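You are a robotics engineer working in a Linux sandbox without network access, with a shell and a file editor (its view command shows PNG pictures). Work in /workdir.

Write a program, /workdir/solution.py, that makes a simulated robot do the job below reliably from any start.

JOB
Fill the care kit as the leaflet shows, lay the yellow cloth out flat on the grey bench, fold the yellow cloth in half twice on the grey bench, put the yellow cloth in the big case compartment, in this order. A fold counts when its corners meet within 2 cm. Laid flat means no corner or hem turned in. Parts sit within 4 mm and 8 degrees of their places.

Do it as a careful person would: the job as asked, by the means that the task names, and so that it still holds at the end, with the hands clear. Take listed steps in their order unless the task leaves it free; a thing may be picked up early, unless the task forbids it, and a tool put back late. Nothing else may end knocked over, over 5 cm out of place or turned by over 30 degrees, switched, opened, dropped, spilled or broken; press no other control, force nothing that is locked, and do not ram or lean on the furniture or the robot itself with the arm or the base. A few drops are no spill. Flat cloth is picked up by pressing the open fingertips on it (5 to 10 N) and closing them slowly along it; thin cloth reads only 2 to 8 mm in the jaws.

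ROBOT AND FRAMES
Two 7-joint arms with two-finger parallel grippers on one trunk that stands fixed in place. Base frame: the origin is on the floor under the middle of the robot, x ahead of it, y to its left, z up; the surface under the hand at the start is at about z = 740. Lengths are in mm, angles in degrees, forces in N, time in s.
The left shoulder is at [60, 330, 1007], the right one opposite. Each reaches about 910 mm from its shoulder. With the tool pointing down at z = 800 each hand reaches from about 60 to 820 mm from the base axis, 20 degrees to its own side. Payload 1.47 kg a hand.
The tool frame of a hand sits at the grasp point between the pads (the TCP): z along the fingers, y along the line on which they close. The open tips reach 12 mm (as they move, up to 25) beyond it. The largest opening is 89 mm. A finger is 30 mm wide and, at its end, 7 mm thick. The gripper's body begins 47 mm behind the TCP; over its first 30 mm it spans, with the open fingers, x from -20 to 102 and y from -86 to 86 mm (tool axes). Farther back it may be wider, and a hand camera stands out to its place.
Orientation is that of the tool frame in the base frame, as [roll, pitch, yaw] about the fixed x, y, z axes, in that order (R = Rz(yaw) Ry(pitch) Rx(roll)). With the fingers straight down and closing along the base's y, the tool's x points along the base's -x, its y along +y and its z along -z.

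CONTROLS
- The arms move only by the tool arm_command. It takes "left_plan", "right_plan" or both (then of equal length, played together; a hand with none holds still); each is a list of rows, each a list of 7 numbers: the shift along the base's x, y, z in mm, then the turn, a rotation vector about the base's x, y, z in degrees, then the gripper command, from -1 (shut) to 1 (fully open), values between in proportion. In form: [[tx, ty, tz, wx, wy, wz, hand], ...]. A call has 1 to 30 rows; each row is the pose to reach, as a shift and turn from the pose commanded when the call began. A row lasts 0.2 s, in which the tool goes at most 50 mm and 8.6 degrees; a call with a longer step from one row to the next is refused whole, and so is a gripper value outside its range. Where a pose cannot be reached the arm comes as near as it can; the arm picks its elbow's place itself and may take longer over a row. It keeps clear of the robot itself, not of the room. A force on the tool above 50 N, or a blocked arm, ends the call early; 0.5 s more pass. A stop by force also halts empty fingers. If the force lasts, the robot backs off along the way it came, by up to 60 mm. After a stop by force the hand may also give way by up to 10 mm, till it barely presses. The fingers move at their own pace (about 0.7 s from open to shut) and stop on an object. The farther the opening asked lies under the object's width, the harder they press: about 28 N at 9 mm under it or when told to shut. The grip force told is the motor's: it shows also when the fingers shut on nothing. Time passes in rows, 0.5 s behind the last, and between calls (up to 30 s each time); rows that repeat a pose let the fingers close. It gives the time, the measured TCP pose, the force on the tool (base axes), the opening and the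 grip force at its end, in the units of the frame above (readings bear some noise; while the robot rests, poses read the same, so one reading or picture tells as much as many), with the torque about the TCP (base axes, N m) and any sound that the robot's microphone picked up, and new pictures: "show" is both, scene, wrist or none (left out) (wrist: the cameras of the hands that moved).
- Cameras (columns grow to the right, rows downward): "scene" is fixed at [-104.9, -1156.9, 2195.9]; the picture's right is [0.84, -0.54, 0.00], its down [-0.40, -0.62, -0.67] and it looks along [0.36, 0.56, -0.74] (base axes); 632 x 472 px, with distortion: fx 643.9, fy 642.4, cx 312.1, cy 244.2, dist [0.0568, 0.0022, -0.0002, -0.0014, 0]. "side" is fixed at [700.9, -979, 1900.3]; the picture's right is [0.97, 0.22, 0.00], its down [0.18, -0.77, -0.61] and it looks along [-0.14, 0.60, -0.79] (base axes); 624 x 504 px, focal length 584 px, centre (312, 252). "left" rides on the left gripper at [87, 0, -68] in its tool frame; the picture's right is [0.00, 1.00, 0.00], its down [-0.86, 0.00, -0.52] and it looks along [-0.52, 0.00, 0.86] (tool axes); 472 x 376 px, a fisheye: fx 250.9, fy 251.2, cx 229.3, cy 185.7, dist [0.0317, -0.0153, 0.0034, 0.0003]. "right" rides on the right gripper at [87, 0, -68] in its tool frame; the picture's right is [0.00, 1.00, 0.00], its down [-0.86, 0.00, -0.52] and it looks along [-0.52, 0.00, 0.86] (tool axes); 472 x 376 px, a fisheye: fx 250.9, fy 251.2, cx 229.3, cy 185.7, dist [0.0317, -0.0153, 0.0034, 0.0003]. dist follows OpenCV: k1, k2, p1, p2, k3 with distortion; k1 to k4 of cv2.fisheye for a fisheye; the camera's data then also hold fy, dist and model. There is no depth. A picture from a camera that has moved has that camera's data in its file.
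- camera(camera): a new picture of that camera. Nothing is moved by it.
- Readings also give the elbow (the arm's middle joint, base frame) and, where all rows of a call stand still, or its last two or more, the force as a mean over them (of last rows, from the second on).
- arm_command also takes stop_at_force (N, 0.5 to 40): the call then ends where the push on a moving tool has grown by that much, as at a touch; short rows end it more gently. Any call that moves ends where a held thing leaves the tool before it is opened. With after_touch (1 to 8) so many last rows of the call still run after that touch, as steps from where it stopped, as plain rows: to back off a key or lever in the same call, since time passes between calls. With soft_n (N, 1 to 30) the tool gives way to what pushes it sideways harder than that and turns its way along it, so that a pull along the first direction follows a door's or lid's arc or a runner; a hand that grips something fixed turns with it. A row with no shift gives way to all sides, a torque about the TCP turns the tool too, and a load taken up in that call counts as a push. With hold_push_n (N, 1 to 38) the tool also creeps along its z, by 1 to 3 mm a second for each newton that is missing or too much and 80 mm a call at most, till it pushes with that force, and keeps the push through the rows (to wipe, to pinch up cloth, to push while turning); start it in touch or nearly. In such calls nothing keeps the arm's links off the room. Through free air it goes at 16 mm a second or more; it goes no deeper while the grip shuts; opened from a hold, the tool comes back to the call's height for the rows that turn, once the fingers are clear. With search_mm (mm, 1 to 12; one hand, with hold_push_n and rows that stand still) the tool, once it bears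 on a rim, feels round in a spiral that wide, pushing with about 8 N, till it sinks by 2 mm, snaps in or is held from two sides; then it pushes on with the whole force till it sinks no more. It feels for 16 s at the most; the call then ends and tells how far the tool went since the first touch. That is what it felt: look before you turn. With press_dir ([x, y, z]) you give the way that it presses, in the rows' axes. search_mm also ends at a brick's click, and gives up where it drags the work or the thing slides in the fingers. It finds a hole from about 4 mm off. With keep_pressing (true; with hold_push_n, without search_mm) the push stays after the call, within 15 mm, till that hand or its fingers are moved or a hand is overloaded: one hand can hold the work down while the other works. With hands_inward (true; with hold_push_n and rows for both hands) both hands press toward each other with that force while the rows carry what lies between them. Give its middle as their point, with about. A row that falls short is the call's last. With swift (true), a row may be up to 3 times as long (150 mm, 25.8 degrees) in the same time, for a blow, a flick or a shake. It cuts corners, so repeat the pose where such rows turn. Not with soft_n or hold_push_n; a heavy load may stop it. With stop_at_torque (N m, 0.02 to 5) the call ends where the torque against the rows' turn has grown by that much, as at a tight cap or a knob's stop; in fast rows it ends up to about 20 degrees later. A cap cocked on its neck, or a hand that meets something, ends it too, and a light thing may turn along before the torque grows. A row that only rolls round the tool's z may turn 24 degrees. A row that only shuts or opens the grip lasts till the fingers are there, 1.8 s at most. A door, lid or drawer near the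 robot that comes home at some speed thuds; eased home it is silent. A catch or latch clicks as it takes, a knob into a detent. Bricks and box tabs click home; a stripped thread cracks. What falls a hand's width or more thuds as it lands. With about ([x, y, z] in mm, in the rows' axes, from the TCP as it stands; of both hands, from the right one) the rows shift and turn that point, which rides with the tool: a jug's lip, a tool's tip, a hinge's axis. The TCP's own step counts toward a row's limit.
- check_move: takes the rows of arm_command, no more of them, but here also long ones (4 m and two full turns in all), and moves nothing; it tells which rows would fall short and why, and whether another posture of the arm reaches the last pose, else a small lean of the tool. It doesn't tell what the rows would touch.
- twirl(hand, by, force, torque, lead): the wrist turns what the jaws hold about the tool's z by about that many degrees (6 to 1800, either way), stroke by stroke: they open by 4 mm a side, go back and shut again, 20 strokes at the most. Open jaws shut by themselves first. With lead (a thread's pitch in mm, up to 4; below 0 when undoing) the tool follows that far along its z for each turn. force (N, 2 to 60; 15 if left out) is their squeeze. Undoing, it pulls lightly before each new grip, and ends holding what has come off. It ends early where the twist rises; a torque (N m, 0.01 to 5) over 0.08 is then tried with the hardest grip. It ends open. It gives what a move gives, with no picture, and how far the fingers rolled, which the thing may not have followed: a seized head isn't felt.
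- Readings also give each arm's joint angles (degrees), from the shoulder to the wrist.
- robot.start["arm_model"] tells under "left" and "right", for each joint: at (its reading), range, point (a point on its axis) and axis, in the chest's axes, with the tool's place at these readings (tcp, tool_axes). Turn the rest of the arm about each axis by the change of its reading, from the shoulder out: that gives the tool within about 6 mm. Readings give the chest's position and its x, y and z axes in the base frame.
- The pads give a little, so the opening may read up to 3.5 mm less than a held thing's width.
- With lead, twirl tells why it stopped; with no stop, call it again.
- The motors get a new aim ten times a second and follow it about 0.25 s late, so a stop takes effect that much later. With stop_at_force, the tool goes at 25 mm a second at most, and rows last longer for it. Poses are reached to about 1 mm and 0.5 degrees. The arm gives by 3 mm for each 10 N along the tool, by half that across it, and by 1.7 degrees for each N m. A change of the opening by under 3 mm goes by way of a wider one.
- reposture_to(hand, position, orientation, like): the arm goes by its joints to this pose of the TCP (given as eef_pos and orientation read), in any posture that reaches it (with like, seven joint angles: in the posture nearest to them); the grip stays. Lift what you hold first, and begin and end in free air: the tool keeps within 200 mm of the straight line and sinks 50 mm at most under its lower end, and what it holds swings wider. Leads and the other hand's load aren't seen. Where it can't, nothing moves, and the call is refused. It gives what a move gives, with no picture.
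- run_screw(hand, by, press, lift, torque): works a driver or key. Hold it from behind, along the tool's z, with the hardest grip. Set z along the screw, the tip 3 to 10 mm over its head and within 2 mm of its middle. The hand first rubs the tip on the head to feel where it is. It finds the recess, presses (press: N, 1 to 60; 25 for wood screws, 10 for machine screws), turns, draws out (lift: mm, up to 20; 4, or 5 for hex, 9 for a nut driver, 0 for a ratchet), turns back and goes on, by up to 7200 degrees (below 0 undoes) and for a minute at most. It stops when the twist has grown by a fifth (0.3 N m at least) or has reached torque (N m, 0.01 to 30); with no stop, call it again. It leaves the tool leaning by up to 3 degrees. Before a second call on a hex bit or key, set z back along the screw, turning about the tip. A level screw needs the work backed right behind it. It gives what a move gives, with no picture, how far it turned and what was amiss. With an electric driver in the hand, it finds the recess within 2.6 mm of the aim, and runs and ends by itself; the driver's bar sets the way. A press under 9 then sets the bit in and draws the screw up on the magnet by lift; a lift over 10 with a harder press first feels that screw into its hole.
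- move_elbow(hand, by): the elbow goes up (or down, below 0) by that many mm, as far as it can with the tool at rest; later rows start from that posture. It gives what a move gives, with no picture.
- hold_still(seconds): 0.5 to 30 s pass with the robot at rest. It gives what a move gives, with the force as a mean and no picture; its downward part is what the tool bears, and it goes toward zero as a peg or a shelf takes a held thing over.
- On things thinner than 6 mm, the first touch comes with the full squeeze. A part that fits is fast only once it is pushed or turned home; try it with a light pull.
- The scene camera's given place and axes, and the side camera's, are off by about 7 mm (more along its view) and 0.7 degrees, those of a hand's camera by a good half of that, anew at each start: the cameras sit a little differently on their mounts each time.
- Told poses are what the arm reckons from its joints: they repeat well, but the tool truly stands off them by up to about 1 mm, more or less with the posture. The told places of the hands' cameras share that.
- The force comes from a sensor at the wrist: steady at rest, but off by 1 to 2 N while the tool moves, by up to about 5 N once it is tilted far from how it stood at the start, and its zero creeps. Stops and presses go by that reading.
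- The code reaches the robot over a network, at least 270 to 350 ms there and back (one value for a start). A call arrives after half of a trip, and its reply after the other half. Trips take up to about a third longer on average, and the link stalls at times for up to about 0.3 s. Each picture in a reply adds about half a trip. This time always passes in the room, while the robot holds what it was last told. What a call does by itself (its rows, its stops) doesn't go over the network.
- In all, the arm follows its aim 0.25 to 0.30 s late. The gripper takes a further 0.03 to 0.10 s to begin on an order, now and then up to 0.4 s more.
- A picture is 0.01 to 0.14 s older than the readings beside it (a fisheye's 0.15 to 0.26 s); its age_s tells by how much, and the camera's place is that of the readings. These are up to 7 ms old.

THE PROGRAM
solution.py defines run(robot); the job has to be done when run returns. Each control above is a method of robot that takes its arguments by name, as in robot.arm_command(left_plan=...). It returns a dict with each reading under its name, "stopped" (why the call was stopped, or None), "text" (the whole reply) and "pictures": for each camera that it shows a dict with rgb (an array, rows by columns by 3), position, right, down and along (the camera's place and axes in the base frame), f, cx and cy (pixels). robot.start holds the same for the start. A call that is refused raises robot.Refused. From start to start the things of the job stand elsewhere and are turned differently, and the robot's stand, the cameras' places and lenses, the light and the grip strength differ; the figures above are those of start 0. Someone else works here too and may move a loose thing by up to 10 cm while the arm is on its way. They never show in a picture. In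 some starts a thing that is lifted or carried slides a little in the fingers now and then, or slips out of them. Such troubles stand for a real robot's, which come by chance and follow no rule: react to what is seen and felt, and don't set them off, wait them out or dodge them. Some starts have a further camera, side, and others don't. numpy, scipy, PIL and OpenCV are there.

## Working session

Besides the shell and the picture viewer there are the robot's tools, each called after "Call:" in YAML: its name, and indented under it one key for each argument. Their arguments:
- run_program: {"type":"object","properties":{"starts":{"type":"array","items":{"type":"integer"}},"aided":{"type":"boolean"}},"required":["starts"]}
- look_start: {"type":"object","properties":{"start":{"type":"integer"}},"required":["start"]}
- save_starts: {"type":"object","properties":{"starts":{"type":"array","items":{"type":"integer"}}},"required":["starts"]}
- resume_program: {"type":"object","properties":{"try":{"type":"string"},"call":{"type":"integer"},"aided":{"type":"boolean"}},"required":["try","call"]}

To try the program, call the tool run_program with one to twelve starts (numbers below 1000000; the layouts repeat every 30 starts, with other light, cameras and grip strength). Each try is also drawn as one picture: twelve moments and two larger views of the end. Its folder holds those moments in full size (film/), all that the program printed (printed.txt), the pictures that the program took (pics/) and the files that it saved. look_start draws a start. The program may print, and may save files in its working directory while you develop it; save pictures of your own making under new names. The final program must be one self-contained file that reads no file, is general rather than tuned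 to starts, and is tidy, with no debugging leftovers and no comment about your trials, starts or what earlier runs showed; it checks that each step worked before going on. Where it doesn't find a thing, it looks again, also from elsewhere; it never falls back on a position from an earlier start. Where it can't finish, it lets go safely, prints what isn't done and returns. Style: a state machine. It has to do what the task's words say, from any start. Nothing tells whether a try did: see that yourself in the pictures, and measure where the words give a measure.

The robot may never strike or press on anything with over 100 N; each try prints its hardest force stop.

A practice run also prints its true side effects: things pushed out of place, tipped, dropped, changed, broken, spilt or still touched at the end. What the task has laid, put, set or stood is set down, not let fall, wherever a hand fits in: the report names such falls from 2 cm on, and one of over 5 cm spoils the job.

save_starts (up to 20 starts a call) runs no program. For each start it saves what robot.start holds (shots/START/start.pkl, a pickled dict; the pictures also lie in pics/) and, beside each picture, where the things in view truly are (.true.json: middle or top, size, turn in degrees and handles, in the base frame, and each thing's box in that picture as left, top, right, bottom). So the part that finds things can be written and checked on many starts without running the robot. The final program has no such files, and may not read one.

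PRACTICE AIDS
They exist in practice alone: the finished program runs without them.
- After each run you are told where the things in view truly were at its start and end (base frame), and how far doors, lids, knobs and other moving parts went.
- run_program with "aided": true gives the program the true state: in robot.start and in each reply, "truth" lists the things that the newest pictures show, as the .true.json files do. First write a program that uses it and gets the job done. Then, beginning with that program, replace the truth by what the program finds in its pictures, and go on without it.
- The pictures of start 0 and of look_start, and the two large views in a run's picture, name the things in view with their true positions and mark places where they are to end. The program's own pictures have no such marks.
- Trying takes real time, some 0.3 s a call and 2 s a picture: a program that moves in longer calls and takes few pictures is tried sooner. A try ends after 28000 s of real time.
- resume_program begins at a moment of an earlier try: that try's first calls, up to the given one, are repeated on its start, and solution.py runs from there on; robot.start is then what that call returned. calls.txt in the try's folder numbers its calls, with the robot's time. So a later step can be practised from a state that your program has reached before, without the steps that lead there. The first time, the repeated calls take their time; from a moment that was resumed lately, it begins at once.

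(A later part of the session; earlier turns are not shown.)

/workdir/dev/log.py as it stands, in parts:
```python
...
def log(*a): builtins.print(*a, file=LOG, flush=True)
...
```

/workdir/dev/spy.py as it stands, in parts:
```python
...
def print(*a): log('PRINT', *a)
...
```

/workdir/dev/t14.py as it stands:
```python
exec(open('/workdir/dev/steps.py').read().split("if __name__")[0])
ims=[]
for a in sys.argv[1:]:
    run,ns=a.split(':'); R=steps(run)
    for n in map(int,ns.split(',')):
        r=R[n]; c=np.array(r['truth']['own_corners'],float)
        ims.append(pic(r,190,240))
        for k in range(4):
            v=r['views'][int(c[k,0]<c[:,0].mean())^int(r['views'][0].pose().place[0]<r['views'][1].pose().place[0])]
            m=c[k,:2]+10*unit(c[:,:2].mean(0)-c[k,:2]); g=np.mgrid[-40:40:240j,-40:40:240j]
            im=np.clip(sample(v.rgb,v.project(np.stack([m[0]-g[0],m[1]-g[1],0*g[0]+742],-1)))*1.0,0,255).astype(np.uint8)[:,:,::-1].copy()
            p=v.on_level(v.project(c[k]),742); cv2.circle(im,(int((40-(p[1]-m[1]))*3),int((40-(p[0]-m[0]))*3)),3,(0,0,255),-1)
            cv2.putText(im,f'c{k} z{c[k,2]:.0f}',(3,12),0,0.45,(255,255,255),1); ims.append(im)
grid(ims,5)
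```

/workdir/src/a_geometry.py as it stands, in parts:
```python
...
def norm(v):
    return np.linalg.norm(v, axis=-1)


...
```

View /workdir/v/a.png

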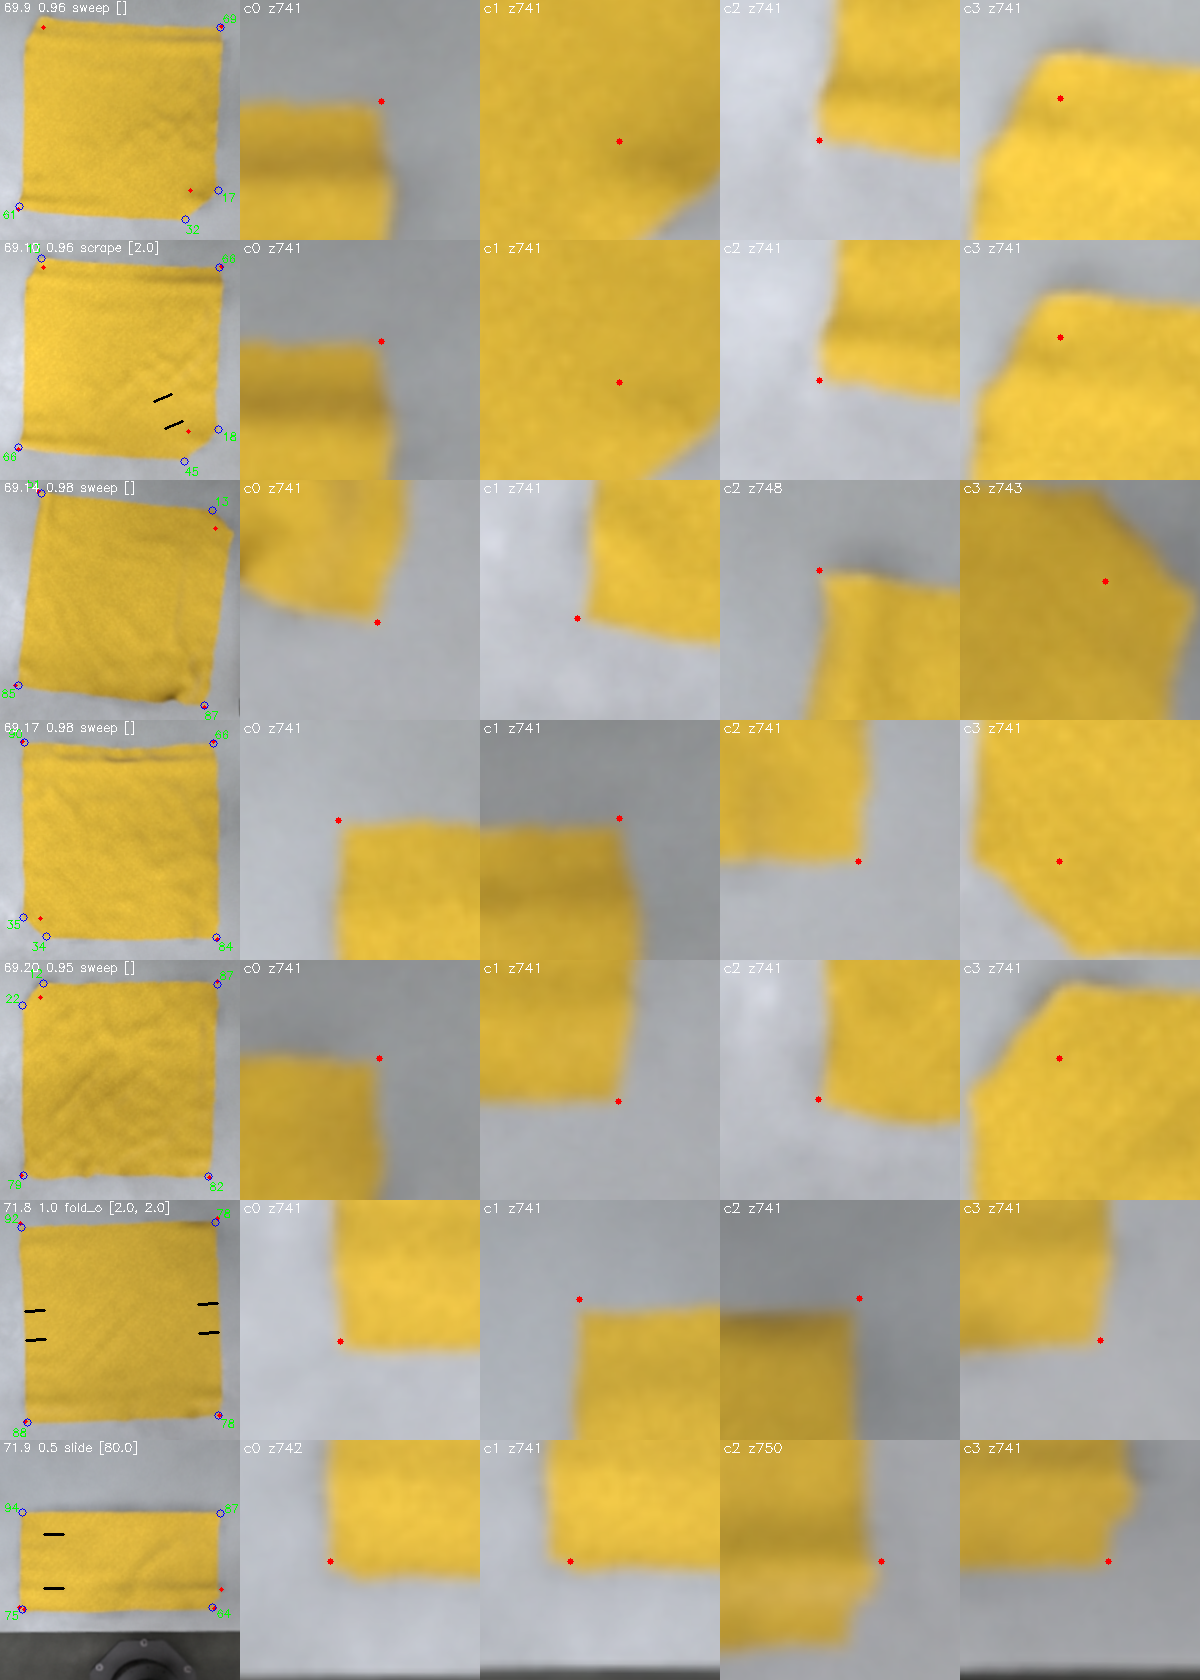

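```bash
cd /workdir; cat > dev/t18.py <<'E'
import re,glob,sys,numpy as np
for f in sorted(sum((glob.glob(f'runs/{p}_start*/log.txt') for p in sys.argv[1:]),[])):
    T=open(f).read(); ev=[]
    for m in re.finditer(r'STATE (lay_out|smooth_cloth|sweep|fold_once)|see_cloth f(\d) cover ([\d.]+) whole \w+ len (\[.*?\]) rag ([\d.]+) clip ([\d.]+).*\n\s+TRUE [\d.]+ z(\d+) (\[\[.*?\]\])',T): ev.append(m)
    for i,m in enumerate(ev):
        if m[1]=='fold_once' and i+1<len(ev) and ev[i+1][2]=='1' and ev[i-1][2]=='0':
            b=np.array(eval(ev[i-1][8])); a=np.array(eval(ev[i+1][8])); o=np.argsort(b[:,0]); near,far=o[:2],o[2:]
            near=near[np.argsort(b[near,1])]; far=far[np.argsort(b[far,1])]
            print(f[5:-8].ljust(12),(ev[i-2][1] or '-')[:3],'len',ev[i-1][4],'z',(b[far,2]-741).tolist(),(b[near,2]-741).tolist(),'top',ev[i-1][7],'| far-near dx',(a[far,0]-a[near,0]).tolist(),'dy',(a[far,1]-a[near,1]).tolist(),'zf',(a[far,2]-741).tolist(),'zn',(a[near,2]-741).tolist(),'top',ev[i+1][7],ev[i+1][4],'r',ev[i+1][5],'c',ev[i+1][6], 'far',far.tolist())
E
python3 dev/t18.py 04[3-8] 050; grep -n "STATE fold_once" -A16 runs/050_start66/log.txt | cut -c1-200
```

```text
045_start3   smo len [311, 312, 304, 311] z [0, 1] [2, 2] top 755 | far-near dx [2, -1] dy [4, 0] zf [0, 5] zn [0, 6] top 748 [310, 154, 312, 154] r 2.9 c 3.1 far [3, 2]
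046_start21  smo len [307, 315, 313, 298] z [0, 0] [2, 4] top 755 | far-near dx [0, 0] dy [1, -3] zf [0, 0] zn [1, 0] top 746 [153, 309, 152, 311] r 3.9 c 3.7 far [0, 1]
046_start25  lay len [306, 312, 306, 303] z [1, 7] [0, 0] top 751 | far-near dx [0, -3] dy [8, 5] zf [0, 0] zn [0, 2] top 747 [314, 155, 307, 153] r 5.5 c 4.6 far [3, 2]
046_start8   smo len [305, 307, 310, 309] z [0, 0] [2, 0] top 749 | far-near dx [1, 44] dy [7, -17] zf [0, 4] zn [7, 0] top 760 [311, 155, 308, 151] r 9.5 c 8.4 far [2, 1]
047_start0   smo len [311, 310, 304, 312] z [0, 0] [0, 0] top 749 | far-near dx [0, 1] dy [3, 3] zf [0, 0] zn [1, 0] top 747 [313, 156, 310, 152] r 3.2 c 2.5 far [3, 2]
047_start1   lay len [309, 309, 311, 306] z [0, 0] [0, 0] top 747 | far-near dx [3, 0] dy [-3, -5] zf [0, 0] zn [0, 0] top 750 [314, 154, 307, 155] r 4.0 c 5.1 far [3, 2]
047_start11  lay len [309, 308, 310, 307] z [0, 0] [0, 0] top 747 | far-near dx [0, 1] dy [-3, -6] zf [0, 0] zn [1, 0] top 752 [153, 310, 154, 313] r 3.8 c 3.3 far [2, 1]
047_start15  lay len [311, 314, 311, 307] z [2, 0] [0, 0] top 745 | far-near dx [-1, 0] dy [3, 4] zf [0, 0] zn [2, 1] top 746 [314, 154, 312, 153] r 3.1 c 2.2 far [3, 2]
047_start2   lay len [311, 313, 309, 307] z [3, 0] [0, 0] top 745 | far-near dx [-1, 0] dy [6, 4] zf [0, 0] zn [0, 1] top 746 [154, 310, 154, 316] r 3.4 c 3.0 far [3, 2]
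047_start21  lay len [305, 308, 308, 306] z [5, 0] [0, 1] top 747 | far-near dx [-1, 2] dy [6, 2] zf [0, 0] zn [1, 0] top 755 [314, 152, 308, 154] r 9.5 c 10.8 far [1, 2]
047_start25  lay len [305, 310, 309, 310] z [4, 0] [0, 0] top 746 | far-near dx [-2, 1] dy [8, 6] zf [0, 0] zn [0, 0] top 749 [316, 155, 306, 153] r 4.6 c 3.4 far [3, 2]
047_start3   lay len [310, 311, 307, 309] z [1, 0] [0, 2] top 747 | far-near dx [3, 1] dy [5, 4] zf [0, 0] zn [0, 0] top 747 [316, 154, 312, 154] r 3.3 c 3.7 far [3, 2]
047_start4   smo len [308, 302, 302, 307] z [0, 0] [2, 0] top 749 | far-near dx [5, 13] dy [-2, -18] zf [4, 2] zn [4, 0] top 752 [315, 155, 304, 152] r 6.5 c 6.7 far [0, 1]
047_start7   smo len [303, 309, 313, 308] z [0, 1] [0, 0] top 747 | far-near dx [-2, 3] dy [2, 2] zf [0, 0] zn [0, 0] top 756 [149, 305, 155, 313] r 6.9 c 6.9 far [0, 3]
047_start8   smo len [307, 304, 309, 304] z [1, 2] [2, 0] top 746 | far-near dx [1, 1] dy [0, 4] zf [0, 0] zn [1, 1] top 749 [312, 155, 307, 151] r 4.3 c 4.1 far [0, 1]
047_start9   smo len [311, 310, 308, 310] z [0, 0] [0, 2] top 748 | far-near dx [2, -10] dy [-4, -4] zf [0, 3] zn [0, 10] top 756 [310, 154, 309, 153] r 4.6 c 5.0 far [0, 3]
048_start32  smo len [306, 312, 307, 308] z [1, 0] [0, 0] top 748 | far-near dx [1, 28] dy [7, 8] zf [0, 6] zn [1, 0] top 758 [310, 155, 310, 155] r 7.5 c 9.4 far [3, 2]
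048_start33  smo len [306, 305, 314, 309] z [0, 0] [2, 15] top 756 | far-near dx [5, -7] dy [-6, 4] zf [0, 0] zn [6, 22] top 763 [312, 154, 309, 153] r 4.0 c 4.1 far [3, 2]
048_start35  smo len [312, 310, 304, 309] z [0, 0] [0, 0] top 746 | far-near dx [0, 0] dy [-6, -5] zf [0, 0] zn [1, 1] top 753 [153, 311, 152, 311] r 3.8 c 2.8 far [2, 1]
048_start35  smo len [307, 312, 311, 306] z [0, 0] [0, 1] top 746 | far-near dx [1, 0] dy [3, 1] zf [0, 6] zn [0, 6] top 749 [311, 154, 310, 154] r 4.6 c 5.0 far [0, 3]
048_start38  smo len [307, 313, 308, 309] z [0, 0] [0, 0] top 748 | far-near dx [2, -1] dy [4, 5] zf [0, 0] zn [0, 1] top 746 [311, 154, 312, 155] r 4.3 c 2.8 far [3, 2]
048_start38  lay len [307, 311, 311, 305] z [2, 0] [8, 0] top 749 | far-near dx [-3, 1] dy [-2, 4] zf [1, 0] zn [9, 0] top 750 [312, 153, 308, 154] r 3.8 c 3.2 far [1, 0]
048_start40  smo len [310, 308, 310, 307] z [14, 6] [0, 1] top 755 | far-near dx [5, -1] dy [-3, -5] zf [0, 0] zn [3, 4] top 755 [315, 155, 306, 153] r 8.4 c 10.5 far [0, 3]
048_start43  smo len [306, 309, 309, 306] z [0, 0] [0, 0] top 747 | far-near dx [1, 1] dy [9, 6] zf [0, 4] zn [0, 2] top 749 [316, 154, 306, 153] r 4.4 c 5.0 far [1, 0]
048_start44  smo len [306, 312, 312, 306] z [1, 0] [4, 7] top 749 | far-near dx [3, 1] dy [1, 3] zf [1, 0] zn [7, 4] top 748 [154, 310, 156, 311] r 3.2 c 3.8 far [1, 0]
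048_start47  smo len [310, 310, 310, 310] z [1, 0] [6, 4] top 747 | far-near dx [3, -2] dy [2, 3] zf [0, 0] zn [8, 7] top 749 [154, 311, 155, 313] r 3.3 c 3.0 far [3, 2]
050_start61  smo len [308, 313, 310, 305] z [0, 0] [0, 0] top 746 | far-near dx [0, -1] dy [-3, 3] zf [0, 0] zn [1, 1] top 745 [309, 152, 309, 153] r 3.0 c 3.1 far [3, 2]
050_start64  smo len [308, 310, 308, 308] z [0, 2] [0, 0] top 746 | far-near dx [0, -3] dy [-5, -1] zf [0, 0] zn [0, 0] top 748 [153, 311, 154, 310] r 3.6 c 3.5 far [0, 1]
050_start66  lay len [305, 309, 305, 307] z [5, 0] [0, 0] top 749 | far-near dx [30, 30] dy [8, -5] zf [0, 0] zn [0, 0] top 748 [153, 307, 150, 311] r 3.9 c 3.5 far [3, 0]
050_start67  smo len [307, 314, 309, 307] z [2, 0] [2, 0] top 748 | far-near dx [0, 1] dy [1, 2] zf [0, 0] zn [1, 0] top 745 [310, 154, 311, 153] r 3.1 c 3.2 far [3, 2]
050_start71  lay len [309, 309, 309, 311] z [0, 0] [0, 0] top 747 | far-near dx [29, -3] dy [-7, -7] zf [9, 0] zn [0, 1] top 756 [152, 311, 156, 310] r 4.0 c 6.4 far [2, 1]
050_start72  smo len [308, 304, 313, 310] z [1, 0] [3, 5] top 749 | far-near dx [2, -3] dy [10, 6] zf [0, 0] zn [1, 6] top 747 [153, 312, 155, 313] r 2.8 c 3.2 far [3, 2]
050_start75  lay len [306, 307, 306, 308] z [0, 0] [8, 1] top 749 | far-near dx [1, -1] dy [4, 7] zf [0, 0] zn [7, 3] top 748 [154, 308, 154, 312] r 4.0 c 3.2 far [3, 2]
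050_start76  smo len [305, 312, 311, 305] z [0, 0] [0, 0] top 749 | far-near dx [0, -2] dy [4, 8] zf [0, 0] zn [1, 1] top 747 [153, 309, 155, 313] r 4.2 c 3.6 far [3, 2]
050_start79  smo len [304, 310, 314, 311] z [0, 0] [0, 0] top 746 | far-near dx [2, -2] dy [3, 8] zf [0, 0] zn [0, 1] top 747 [311, 153, 309, 153] r 2.8 c 2.6 far [3, 2]
050_start80  lay len [306, 301, 309, 310] z [0, 0] [0, 0] top 748 | far-near dx [0, -2] dy [11, 9] zf [0, 0] zn [0, 1] top 744 [315, 153, 308, 153] r 3.8 c 2.4 far [3, 2]
389:STATE fold_once
390-  #223 [554.3 r5] arm_com   L [467.8, 201.1, 844.8] y-90 j7 110 w39.5 F[-0.2, 1.1, -0.4] R [465.1, -70.5, 844.1] y89 j7 116 w39.5 F[0.4, -0.3, 0.4] 
391-  #224 [None r2] camera left shot50 
392-  #225 [557.0 r3] arm_com   L [468.9, 201.7, 789.1] y-91 j7 115 w39.5 F[-0.3, 0.9, -0.1] R [465.1, -69.0, 789.1] y89 j7 113 w39.5 F[0.2, -0.4, 0.3] 
393-  #226 [558.3 r4] arm_com   L [468.6, 201.0, 767.3] y-91 j7 118 w39.5 F[-0.9, 1.1, -0.2] R [465.5, -70.9, 767.8] y89 j7 111 w39.5 F[0.2, -0.4, 0.6] 
394-  #227 [561.9 r21] arm_com   L [469.5, 201.0, 766.2] y-91 j7 118 w2.0 F[-1.8, 0.9, 4.6] R [466.6, -70.4, 766.0] y89 j7 111 w2.0 F[-0.8, -0.3, 6.1] 
395-  #228 [563.2 r9] arm_com   L [468.1, 201.0, 785.3] y-91 j7 116 w2.0 F[-0.5, 1.3, -0.5] R [465.9, -71.2, 785.6] y89 j7 112 w2.0 F[0.0, -0.4, 0.6] 
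396-   > pinch [('left', [469.0, 201.0], 2.0), ('right', [465.0, -70.0], 2.0)] cpu0.1
397-  #229 [565.3 r14] arm_com   L [468.1, 200.5, 922.3] y-91 j7 104 w2.0 F[-0.5, 0.9, -0.5] R [465.6, -70.9, 922.0] y89 j7 121 w2.0 F[0.2, -0.4, 0.1] 
398-  #230 [568.6 r17] arm_com   L [248.6, 206.8, 921.8] y-90 j7 101 w2.0 F[-0.1, 1.1, -0.5] R [248.5, -65.9, 921.6] y90 j7 151 w2.0 F[0.6, -0.5, 0.2] 
399-  #231 [573.0 r37] arm_com   L [435.9, 205.4, 768.8] y-90 j7 111 w2.0 F[-1.0, 0.9, -0.4] R [435.3, -66.2, 768.6] y90 j7 101 w2.0 F[-0.1, -0.4, 0.7] 
400-  #232 [574.5 r10] arm_com   L [435.6, 205.2, 768.7] y-90 j7 111 w16.0 F[-0.7, 0.9, -0.2] R [435.2, -66.3, 768.6] y90 j7 101 w16.0 F[0.0, -0.5, 0.8] 
401-  #233 [576.1 r10] arm_com   L [452.5, 205.3, 804.6] y-90 j7 110 w16.0 F[-0.8, 0.8, 0.1] R [451.7, -66.3, 805.1] y90 j7 102 w16.0 F[0.0, -0.5, 0.7] 
402-STATE judge_cloth
403-  #234 [579.5 r7] arm_com   R [400.2, -309.0, 999.0] y90 j7 96 w16.0 F[0.2, -0.5, 0.6] 
404-  #235 [583.2 r6] arm_com   L [449.7, 43.9, 1086.7] y-90 j7 135 w88.8 F[-0.2, 1.3, -0.3] 
405-  #236 [None r2] camera left shot51 
```

```bash
cd /workdir; python3 dev/t14.py 050_start69:11,12,13,16,19,22
```

```text
(no output)
```

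View /workdir/v/a.png

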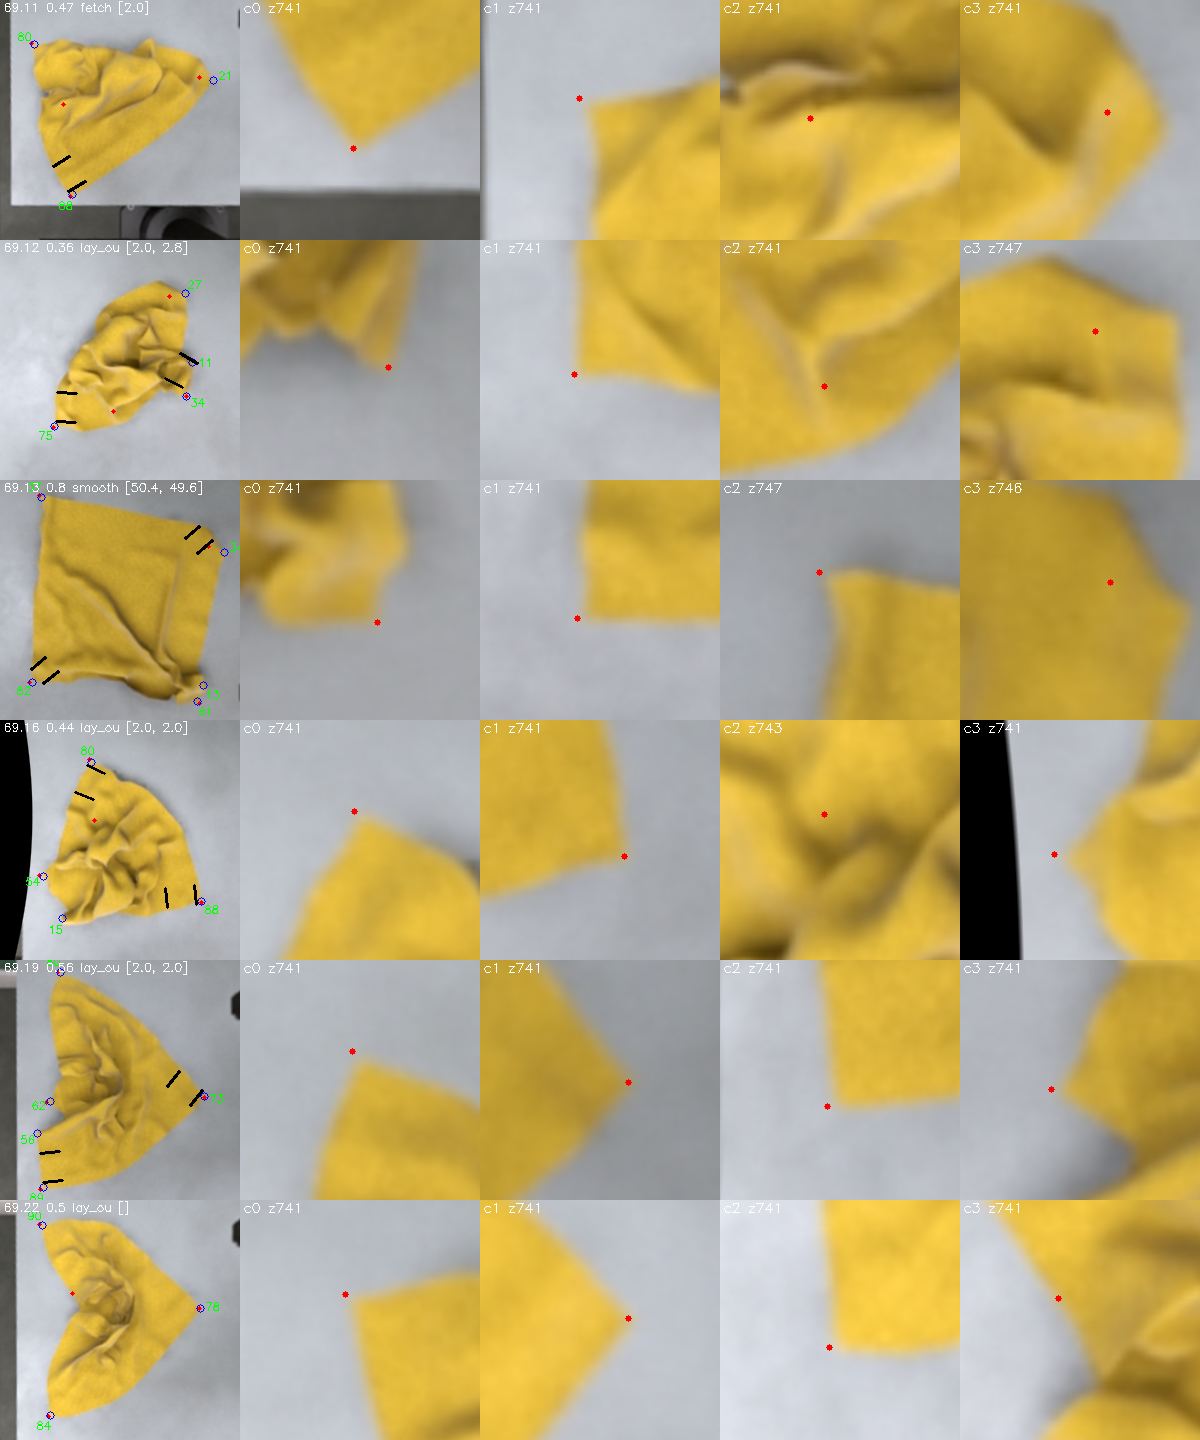

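```bash
cd /workdir; ls runs/050_start66/film | head -20; python3 - <<'E'
import cv2,numpy as np
a=cv2.imread('start0/pics/000_scene.png'); b=cv2.imread('start0/pics/000_side.png')
h=max(a.shape[0],b.shape[0]); 
cv2.imwrite('v/a.png',np.hstack([cv2.copyMakeBorder(x,0,h-x.shape[0],0,0,0) for x in (a,b)]))
E
```

```text
00_0s.png
01_24s.png
02_70s.png
03_94s.png
04_118s.png
05_172s.png
06_218s.png
07_310s.png
08_391s.png
09_488s.png
10_676s.png
11_746s.png
```

View /workdir/v/a.png

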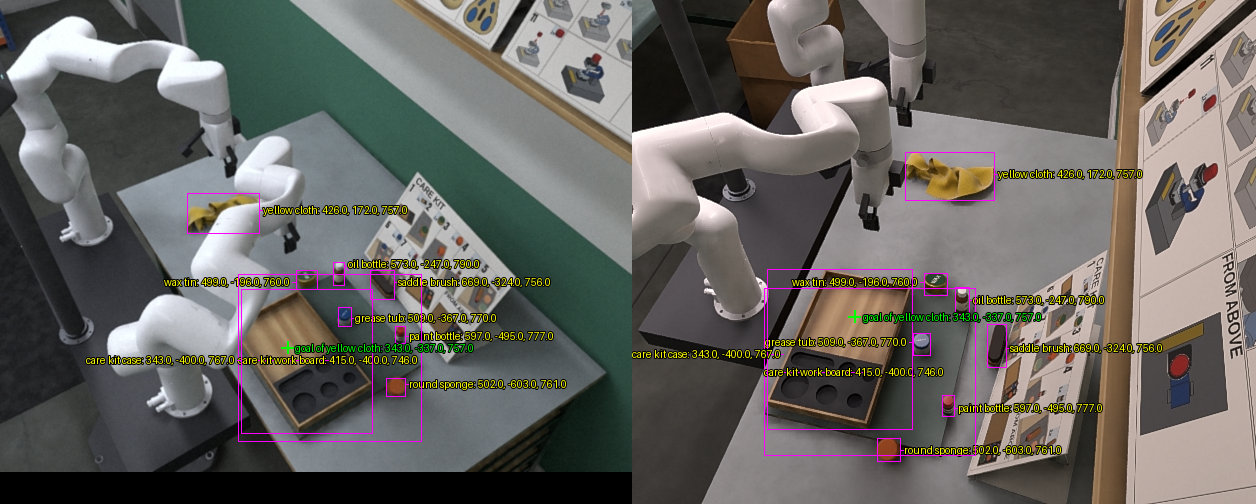

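```bash
cd /workdir; cat > dev/t19.py <<'E'
import re,glob,sys,numpy as np
R=[]
def skew(b):
    o=np.argsort(b[:,0]); near,far=o[:2],o[2:]; near=near[np.argsort(b[near,1])]; far=far[np.argsort(b[far,1])]
    ac=(b[near[1]]+b[far[1]]-b[near[0]]-b[far[0]])[:2]; ac=ac/np.linalg.norm(ac)
    return ((b[far].mean(0)-b[near].mean(0))[:2]@ac),near,far
for f in sorted(sum((glob.glob(f'runs/{p}_start*/log.txt') for p in sys.argv[1:]),[])):
    T=open(f).read(); ev=[]
    for m in re.finditer(r'STATE (lay_out|smooth_cloth|sweep|fold_once)|see_cloth f(\d) cover ([\d.]+) whole \w+ len (\[.*?\]) rag ([\d.]+) clip ([\d.]+) quad (\[\[.*?\]\]).*\n\s+TRUE [\d.]+ z(\d+) (\[\[.*?\]\])',T): ev.append(m)
    for i,m in enumerate(ev):
        if m[1]=='fold_once' and i+1<len(ev) and ev[i+1][2]=='1' and ev[i-1][2]=='0':
            b=np.array(eval(ev[i-1][9]),float); a=np.array(eval(ev[i+1][9]),float); q=np.array(eval(ev[i-1][7]),float)
            s,near,far=skew(b); sq=skew(q)[0]; d=a[far]-a[near]
            L=np.sort(eval(ev[i+1][4]))
            if abs(d[:,0]).max()<9: R.append((s,sq,d[:,1].mean(),(d[1,0]-d[0,0])/2,1 if set(far) in({2,3},{0,1}) else -1,L[-2:].mean()))
R=np.array(R); np.set_printoptions(precision=1,suppress=True,linewidth=200); print(R.T); print(np.round(np.corrcoef(R.T)[2],2).tolist())
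A=np.c_[R[:,1],R[:,4],np.ones(len(R))]; c=np.linalg.lstsq(A,R[:,2],rcond=None)[0]; print(c.tolist(),(R[:,2]-A@c).std(),R[:,2].std())
E
python3 dev/t19.py 04[3-8] 050; python3 dev/t15.py 2>&1 | tail -12 | cut -c1-420; ls runs/050_start66
```

```text
[[ -1.6   3.    6.    1.   -6.   -5.    3.5   5.5  -0.    6.9   7.5   4.5   6.   -0.5  -5.5   5.3   4.    1.5   6.    7.    1.    5.   -2.   -2.5  -0.    9.    6.5   5.1   5.5  12.5]
 [ -4.1   8.    6.5  -1.1  -8.5  -3.    2.5   5.5  -2.    7.4   7.   10.5  11.1  -6.3   1.    5.   -3.1   5.    7.6   6.5  -3.   -1.   -6.5  -9.   -6.    3.3   6.5   2.5   1.    9. ]
 [  2.   -1.    6.5   3.   -4.   -4.5   3.5   5.    4.    7.    4.5   2.    2.   -1.   -5.5   2.    4.5   1.   -4.    7.5   2.    2.5   0.   -3.    1.5   8.    5.5   6.    5.5  10. ]
 [ -1.5   0.   -1.5   0.5  -1.5   0.5   0.5   0.5   1.5   1.5  -1.    2.5   0.   -6.    0.   -0.5  -1.5   2.   -3.    0.   -1.   -2.5  -0.5  -1.5   0.5  -2.5  -1.   -1.   -2.   -1. ]
 [  1.    1.    1.    1.    1.   -1.    1.    1.   -1.    1.    1.   -1.    1.    1.   -1.   -1.    1.    1.   -1.    1.    1.    1.    1.    1.    1.    1.    1.    1.    1.    1. ]
 [311.  310.  310.5 311.5 310.5 311.5 313.  313.  311.  311.  314.  309.  309.5 310.5 311.  310.5 311.5 310.  310.5 311.  310.5 312.  309.  310.5 310.5 312.5 310.  311.  310.  311.5]]
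[0.8, 0.44, 1.0, 0.09, 0.44, 0.29]
[0.3420244074434434, 2.4438975089833326, 0.35653472868933] 2.916888953062002 3.9095680352466338
048/32 F13 L23 [-1,-5] S [-0,-3] | |
048/33 F3 L03 L23 [19^30,1] S [1^15,3] S [-1^15,2] | |
048/35 F L013 L12 [-3,0] S [0,-0] | | L0 L0 L30 S S [38,15] S [21,19] S [18,22] L21 L30 [-1,0] S [-2,-2] S [-2,1] | |
048/36 L20 L21 L01 L12 [-8^2,9] S [-3^2,7] L03 [-4^3,29] S [-2^2,19] S [-7,7] S [-6,6] S [-11,4] L12 [-4^2,5] S [-8,5] S [-5^2,8] L03 [-5^2,25] S [-5^2,25] L12 [-6^2,25] S [-5^3,26] L03 [-5^3,22] S [-3^3,23] L12 [-6,16] S [-6^2,18] L03 [-6^2,21]
048/38 F F3 L23 [-1,-7] S [-1,0] | | L1 L01 L32 L32 L01 [0^2,-4] | |
048/40 F0 L20 L130 F L130 S S [2,-3^4] S [1,-4^4] S [2,1^6] | | F F F F F F
048/43 L203 F0 L30 L32 [1,-4] S [1,-6] | |
048/44 F13 L0 L01 [-3^2,-1^9] S [1,-2^7] S [1,-1^7] | |
048/47 F13 L23 [-1^4,-7] S [0^4,1] | | L L032 L32 L1 L21 [-5^8,24] S [-3^9,22] S [-3^9,24] L30 [-1^8,19] S [-2^8,21] L21 [-3^5,21] S [-3^5,21] L30 [-3^5,18] S [-4^6,18]
048/48 L20 L31 L21 L3 L32 [69,-7] S [67,-3] S [67,-2] L03 [65,-2] S [64,0] S [66,-0] L03 [64,1] S [59,-1] S [65,0] L03 [61,0] S [62,0] S [60,0] S [60,1]
048/53 
048/58 L20 F F13 L03 L L03 S
calls.txt
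film
film.png
log.txt
pics
printed.txt
shots.pkl
solution.py
```

```bash
cd /workdir; cat > dev/t20.py <<'E'
import re,glob,sys,numpy as np
for f in sorted(sum((glob.glob(f'runs/{p}_start*/log.txt') for p in sys.argv[1:]),[])):
    T=open(f).read(); ev=[]
    for m in re.finditer(r'STATE (fold_again)|see_cloth f(\d) cover ([\d.]+) whole \w+ len (\[.*?\]) rag ([\d.]+) clip ([\d.]+) quad (\[\[.*?\]\]).*\n\s+TRUE [\d.]+ z(\d+) (\[\[.*?\]\])',T): ev.append(m)
    for i,m in enumerate(ev):
        if m[1] and i+1<len(ev):
            b=np.array(eval(ev[i-1][9])); a=np.array(eval(ev[i+1][9])); o=np.argsort(b[:,1]); fix,mov=o[:2],o[2:]
            fix=fix[np.argsort(b[fix,2]+0.01*b[fix,0])]; ref=a[fix].mean(0).round().astype(int); ref[2]=741
            print(f[5:-8].ljust(12),'overhang z',(b[mov,2]-741).tolist(),'fixed',(a[fix]-ref).tolist(),'moved',(a[mov]-ref).tolist(),'fixed shift',(a[fix]-b[fix]).mean(0)[:2].tolist(),ev[i+1][4],'r',ev[i+1][5],'c',ev[i+1][6])
E
python3 dev/t20.py 050 048
```

```text
048_start32  overhang z [-13, -15] fixed [[0, 3, 0], [0, -3, 1]] moved [[7, -1, 2], [1, 4, 3]] fixed shift [-5.0, -1.5] [153, 152, 157, 153] r 3.2 c 3.1
048_start33  overhang z [-17, -7] fixed [[2, -3, 0], [-2, 3, 3]] moved [[-8, 14, 20], [20, 8, 2]] fixed shift [-2.0, 0.5] [162, 151, 158, 150] r 7.9 c 8.9
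048_start35  overhang z [-19, -22] fixed [[0, -3, 0], [0, 3, 1]] moved [[12, 5, 11], [11, -64, 0]] fixed shift [-6.0, 7.0] [147, 165, 160, 184] r 16.1 c 18.2
048_start35  overhang z [-24, -22] fixed [[-1, -1, 1], [1, 2, 0]] moved [[4, 6, 3], [4, 1, 2]] fixed shift [-0.5, 0.0] [151, 153, 156, 152] r 3.9 c 2.3
048_start38  overhang z [-28, -20] fixed [[-1, -1, 0], [1, 2, 0]] moved [[1, 4, 11], [6, -64, 2]] fixed shift [-1.0, 3.5] [148, 180, 158, 184] r 11.7 c 9.7
048_start38  overhang z [-20, -25] fixed [[0, -1, 0], [1, 1, 1]] moved [[6, -64, 3], [-1, -61, 3]] fixed shift [-2.0, 4.0] [148, 181, 157, 184] r 3.1 c 3.3
048_start40  overhang z [-20, -17] fixed [[2, -1, 0], [-2, 2, 0]] moved [[-6, 8, 13], [-5, -1, 0]] fixed shift [0.0, 7.0] [154, 155, 157, 157] r 7.2 c 8.0
048_start43  overhang z [-25, -16] fixed [[-1, -4, 0], [1, 4, 0]] moved [[-4, -5, 7], [9, -6, 8]] fixed shift [0.0, 4.0] [154, 155, 158, 151] r 12.5 c 14.9
048_start44  overhang z [-26, -8] fixed [[2, 0, 0], [-2, 0, 4]] moved [[1, 7, 8], [2, -4, 4]] fixed shift [-11.0, 8.5] [153, 152, 156, 152] r 2.9 c 2.8
048_start47  overhang z [-26, -20] fixed [[2, 1, 0], [-1, -1, 0]] moved [[1, -51, 0], [13, -63, 0]] fixed shift [-1.0, 0.5] [151, 172, 157, 186] r 10.6 c 10.1
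050_start61  overhang z [-9, -12] fixed [[0, -2, 0], [0, 1, 1]] moved [[-2, 4, 2], [-4, 3, 3]] fixed shift [-1.0, 7.0] [153, 152, 157, 150] r 3.3 c 3.9
050_start64  overhang z [-14, -10] fixed [[0, 2, 1], [1, -2, 0]] moved [[-6, 4, 3], [-1, -1, 2]] fixed shift [1.0, 6.5] [156, 152, 158, 151] r 3.6 c 3.8
050_start66  overhang z [-17, -13] fixed [[-15, -2, 0], [15, 3, 0]] moved [[-12, 8, 17], [-20, -1, 2]] fixed shift [-3.0, 6.0] [156, 154, 157, 152] r 3.8 c 9.0
050_start67  overhang z [-12, -14] fixed [[0, 1, 0], [0, 0, 1]] moved [[4, -6, 4], [23, 0, 3]] fixed shift [0.0, 2.5] [153, 150, 160, 146] r 5.1 c 11.7
050_start71  overhang z [-11, -13] fixed [[-16, 3, 0], [15, -2, 4]] moved [[-24, 11, 2], [-17, -3, 2]] fixed shift [3.5, 3.5] [153, 155, 152, 154] r 3.8 c 6.1
050_start72  overhang z [-8, -14] fixed [[0, 4, 0], [-1, -5, 0]] moved [[5, 2, 2], [-3, 3, 3]] fixed shift [0.5, 4.5] [156, 153, 158, 154] r 3.3 c 4.2
050_start75  overhang z [-7, -13] fixed [[1, 2, 0], [-1, -2, 0]] moved [[10, -10, 1], [2, -10, 1]] fixed shift [-2.0, 4.0] [154, 152, 158, 150] r 3.3 c 14.0
050_start76  overhang z [-10, -18] fixed [[0, 2, 0], [0, -2, 1]] moved [[5, -4, 2], [0, -3, 3]] fixed shift [1.0, 9.0] [154, 154, 160, 150] r 3.9 c 7.5
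050_start79  overhang z [-9, -16] fixed [[0, -2, 1], [1, 2, 0]] moved [[2, 1, 2], [-3, 0, 3]] fixed shift [-5.5, 11.5] [154, 154, 158, 150] r 3.1 c 5.6
050_start80  overhang z [-7, -18] fixed [[0, 5, 0], [0, -5, 0]] moved [[18, -12, 2], [4, -14, 1]] fixed shift [-0.5, 3.0] [152, 154, 158, 153] r 3.2 c 13.7
```

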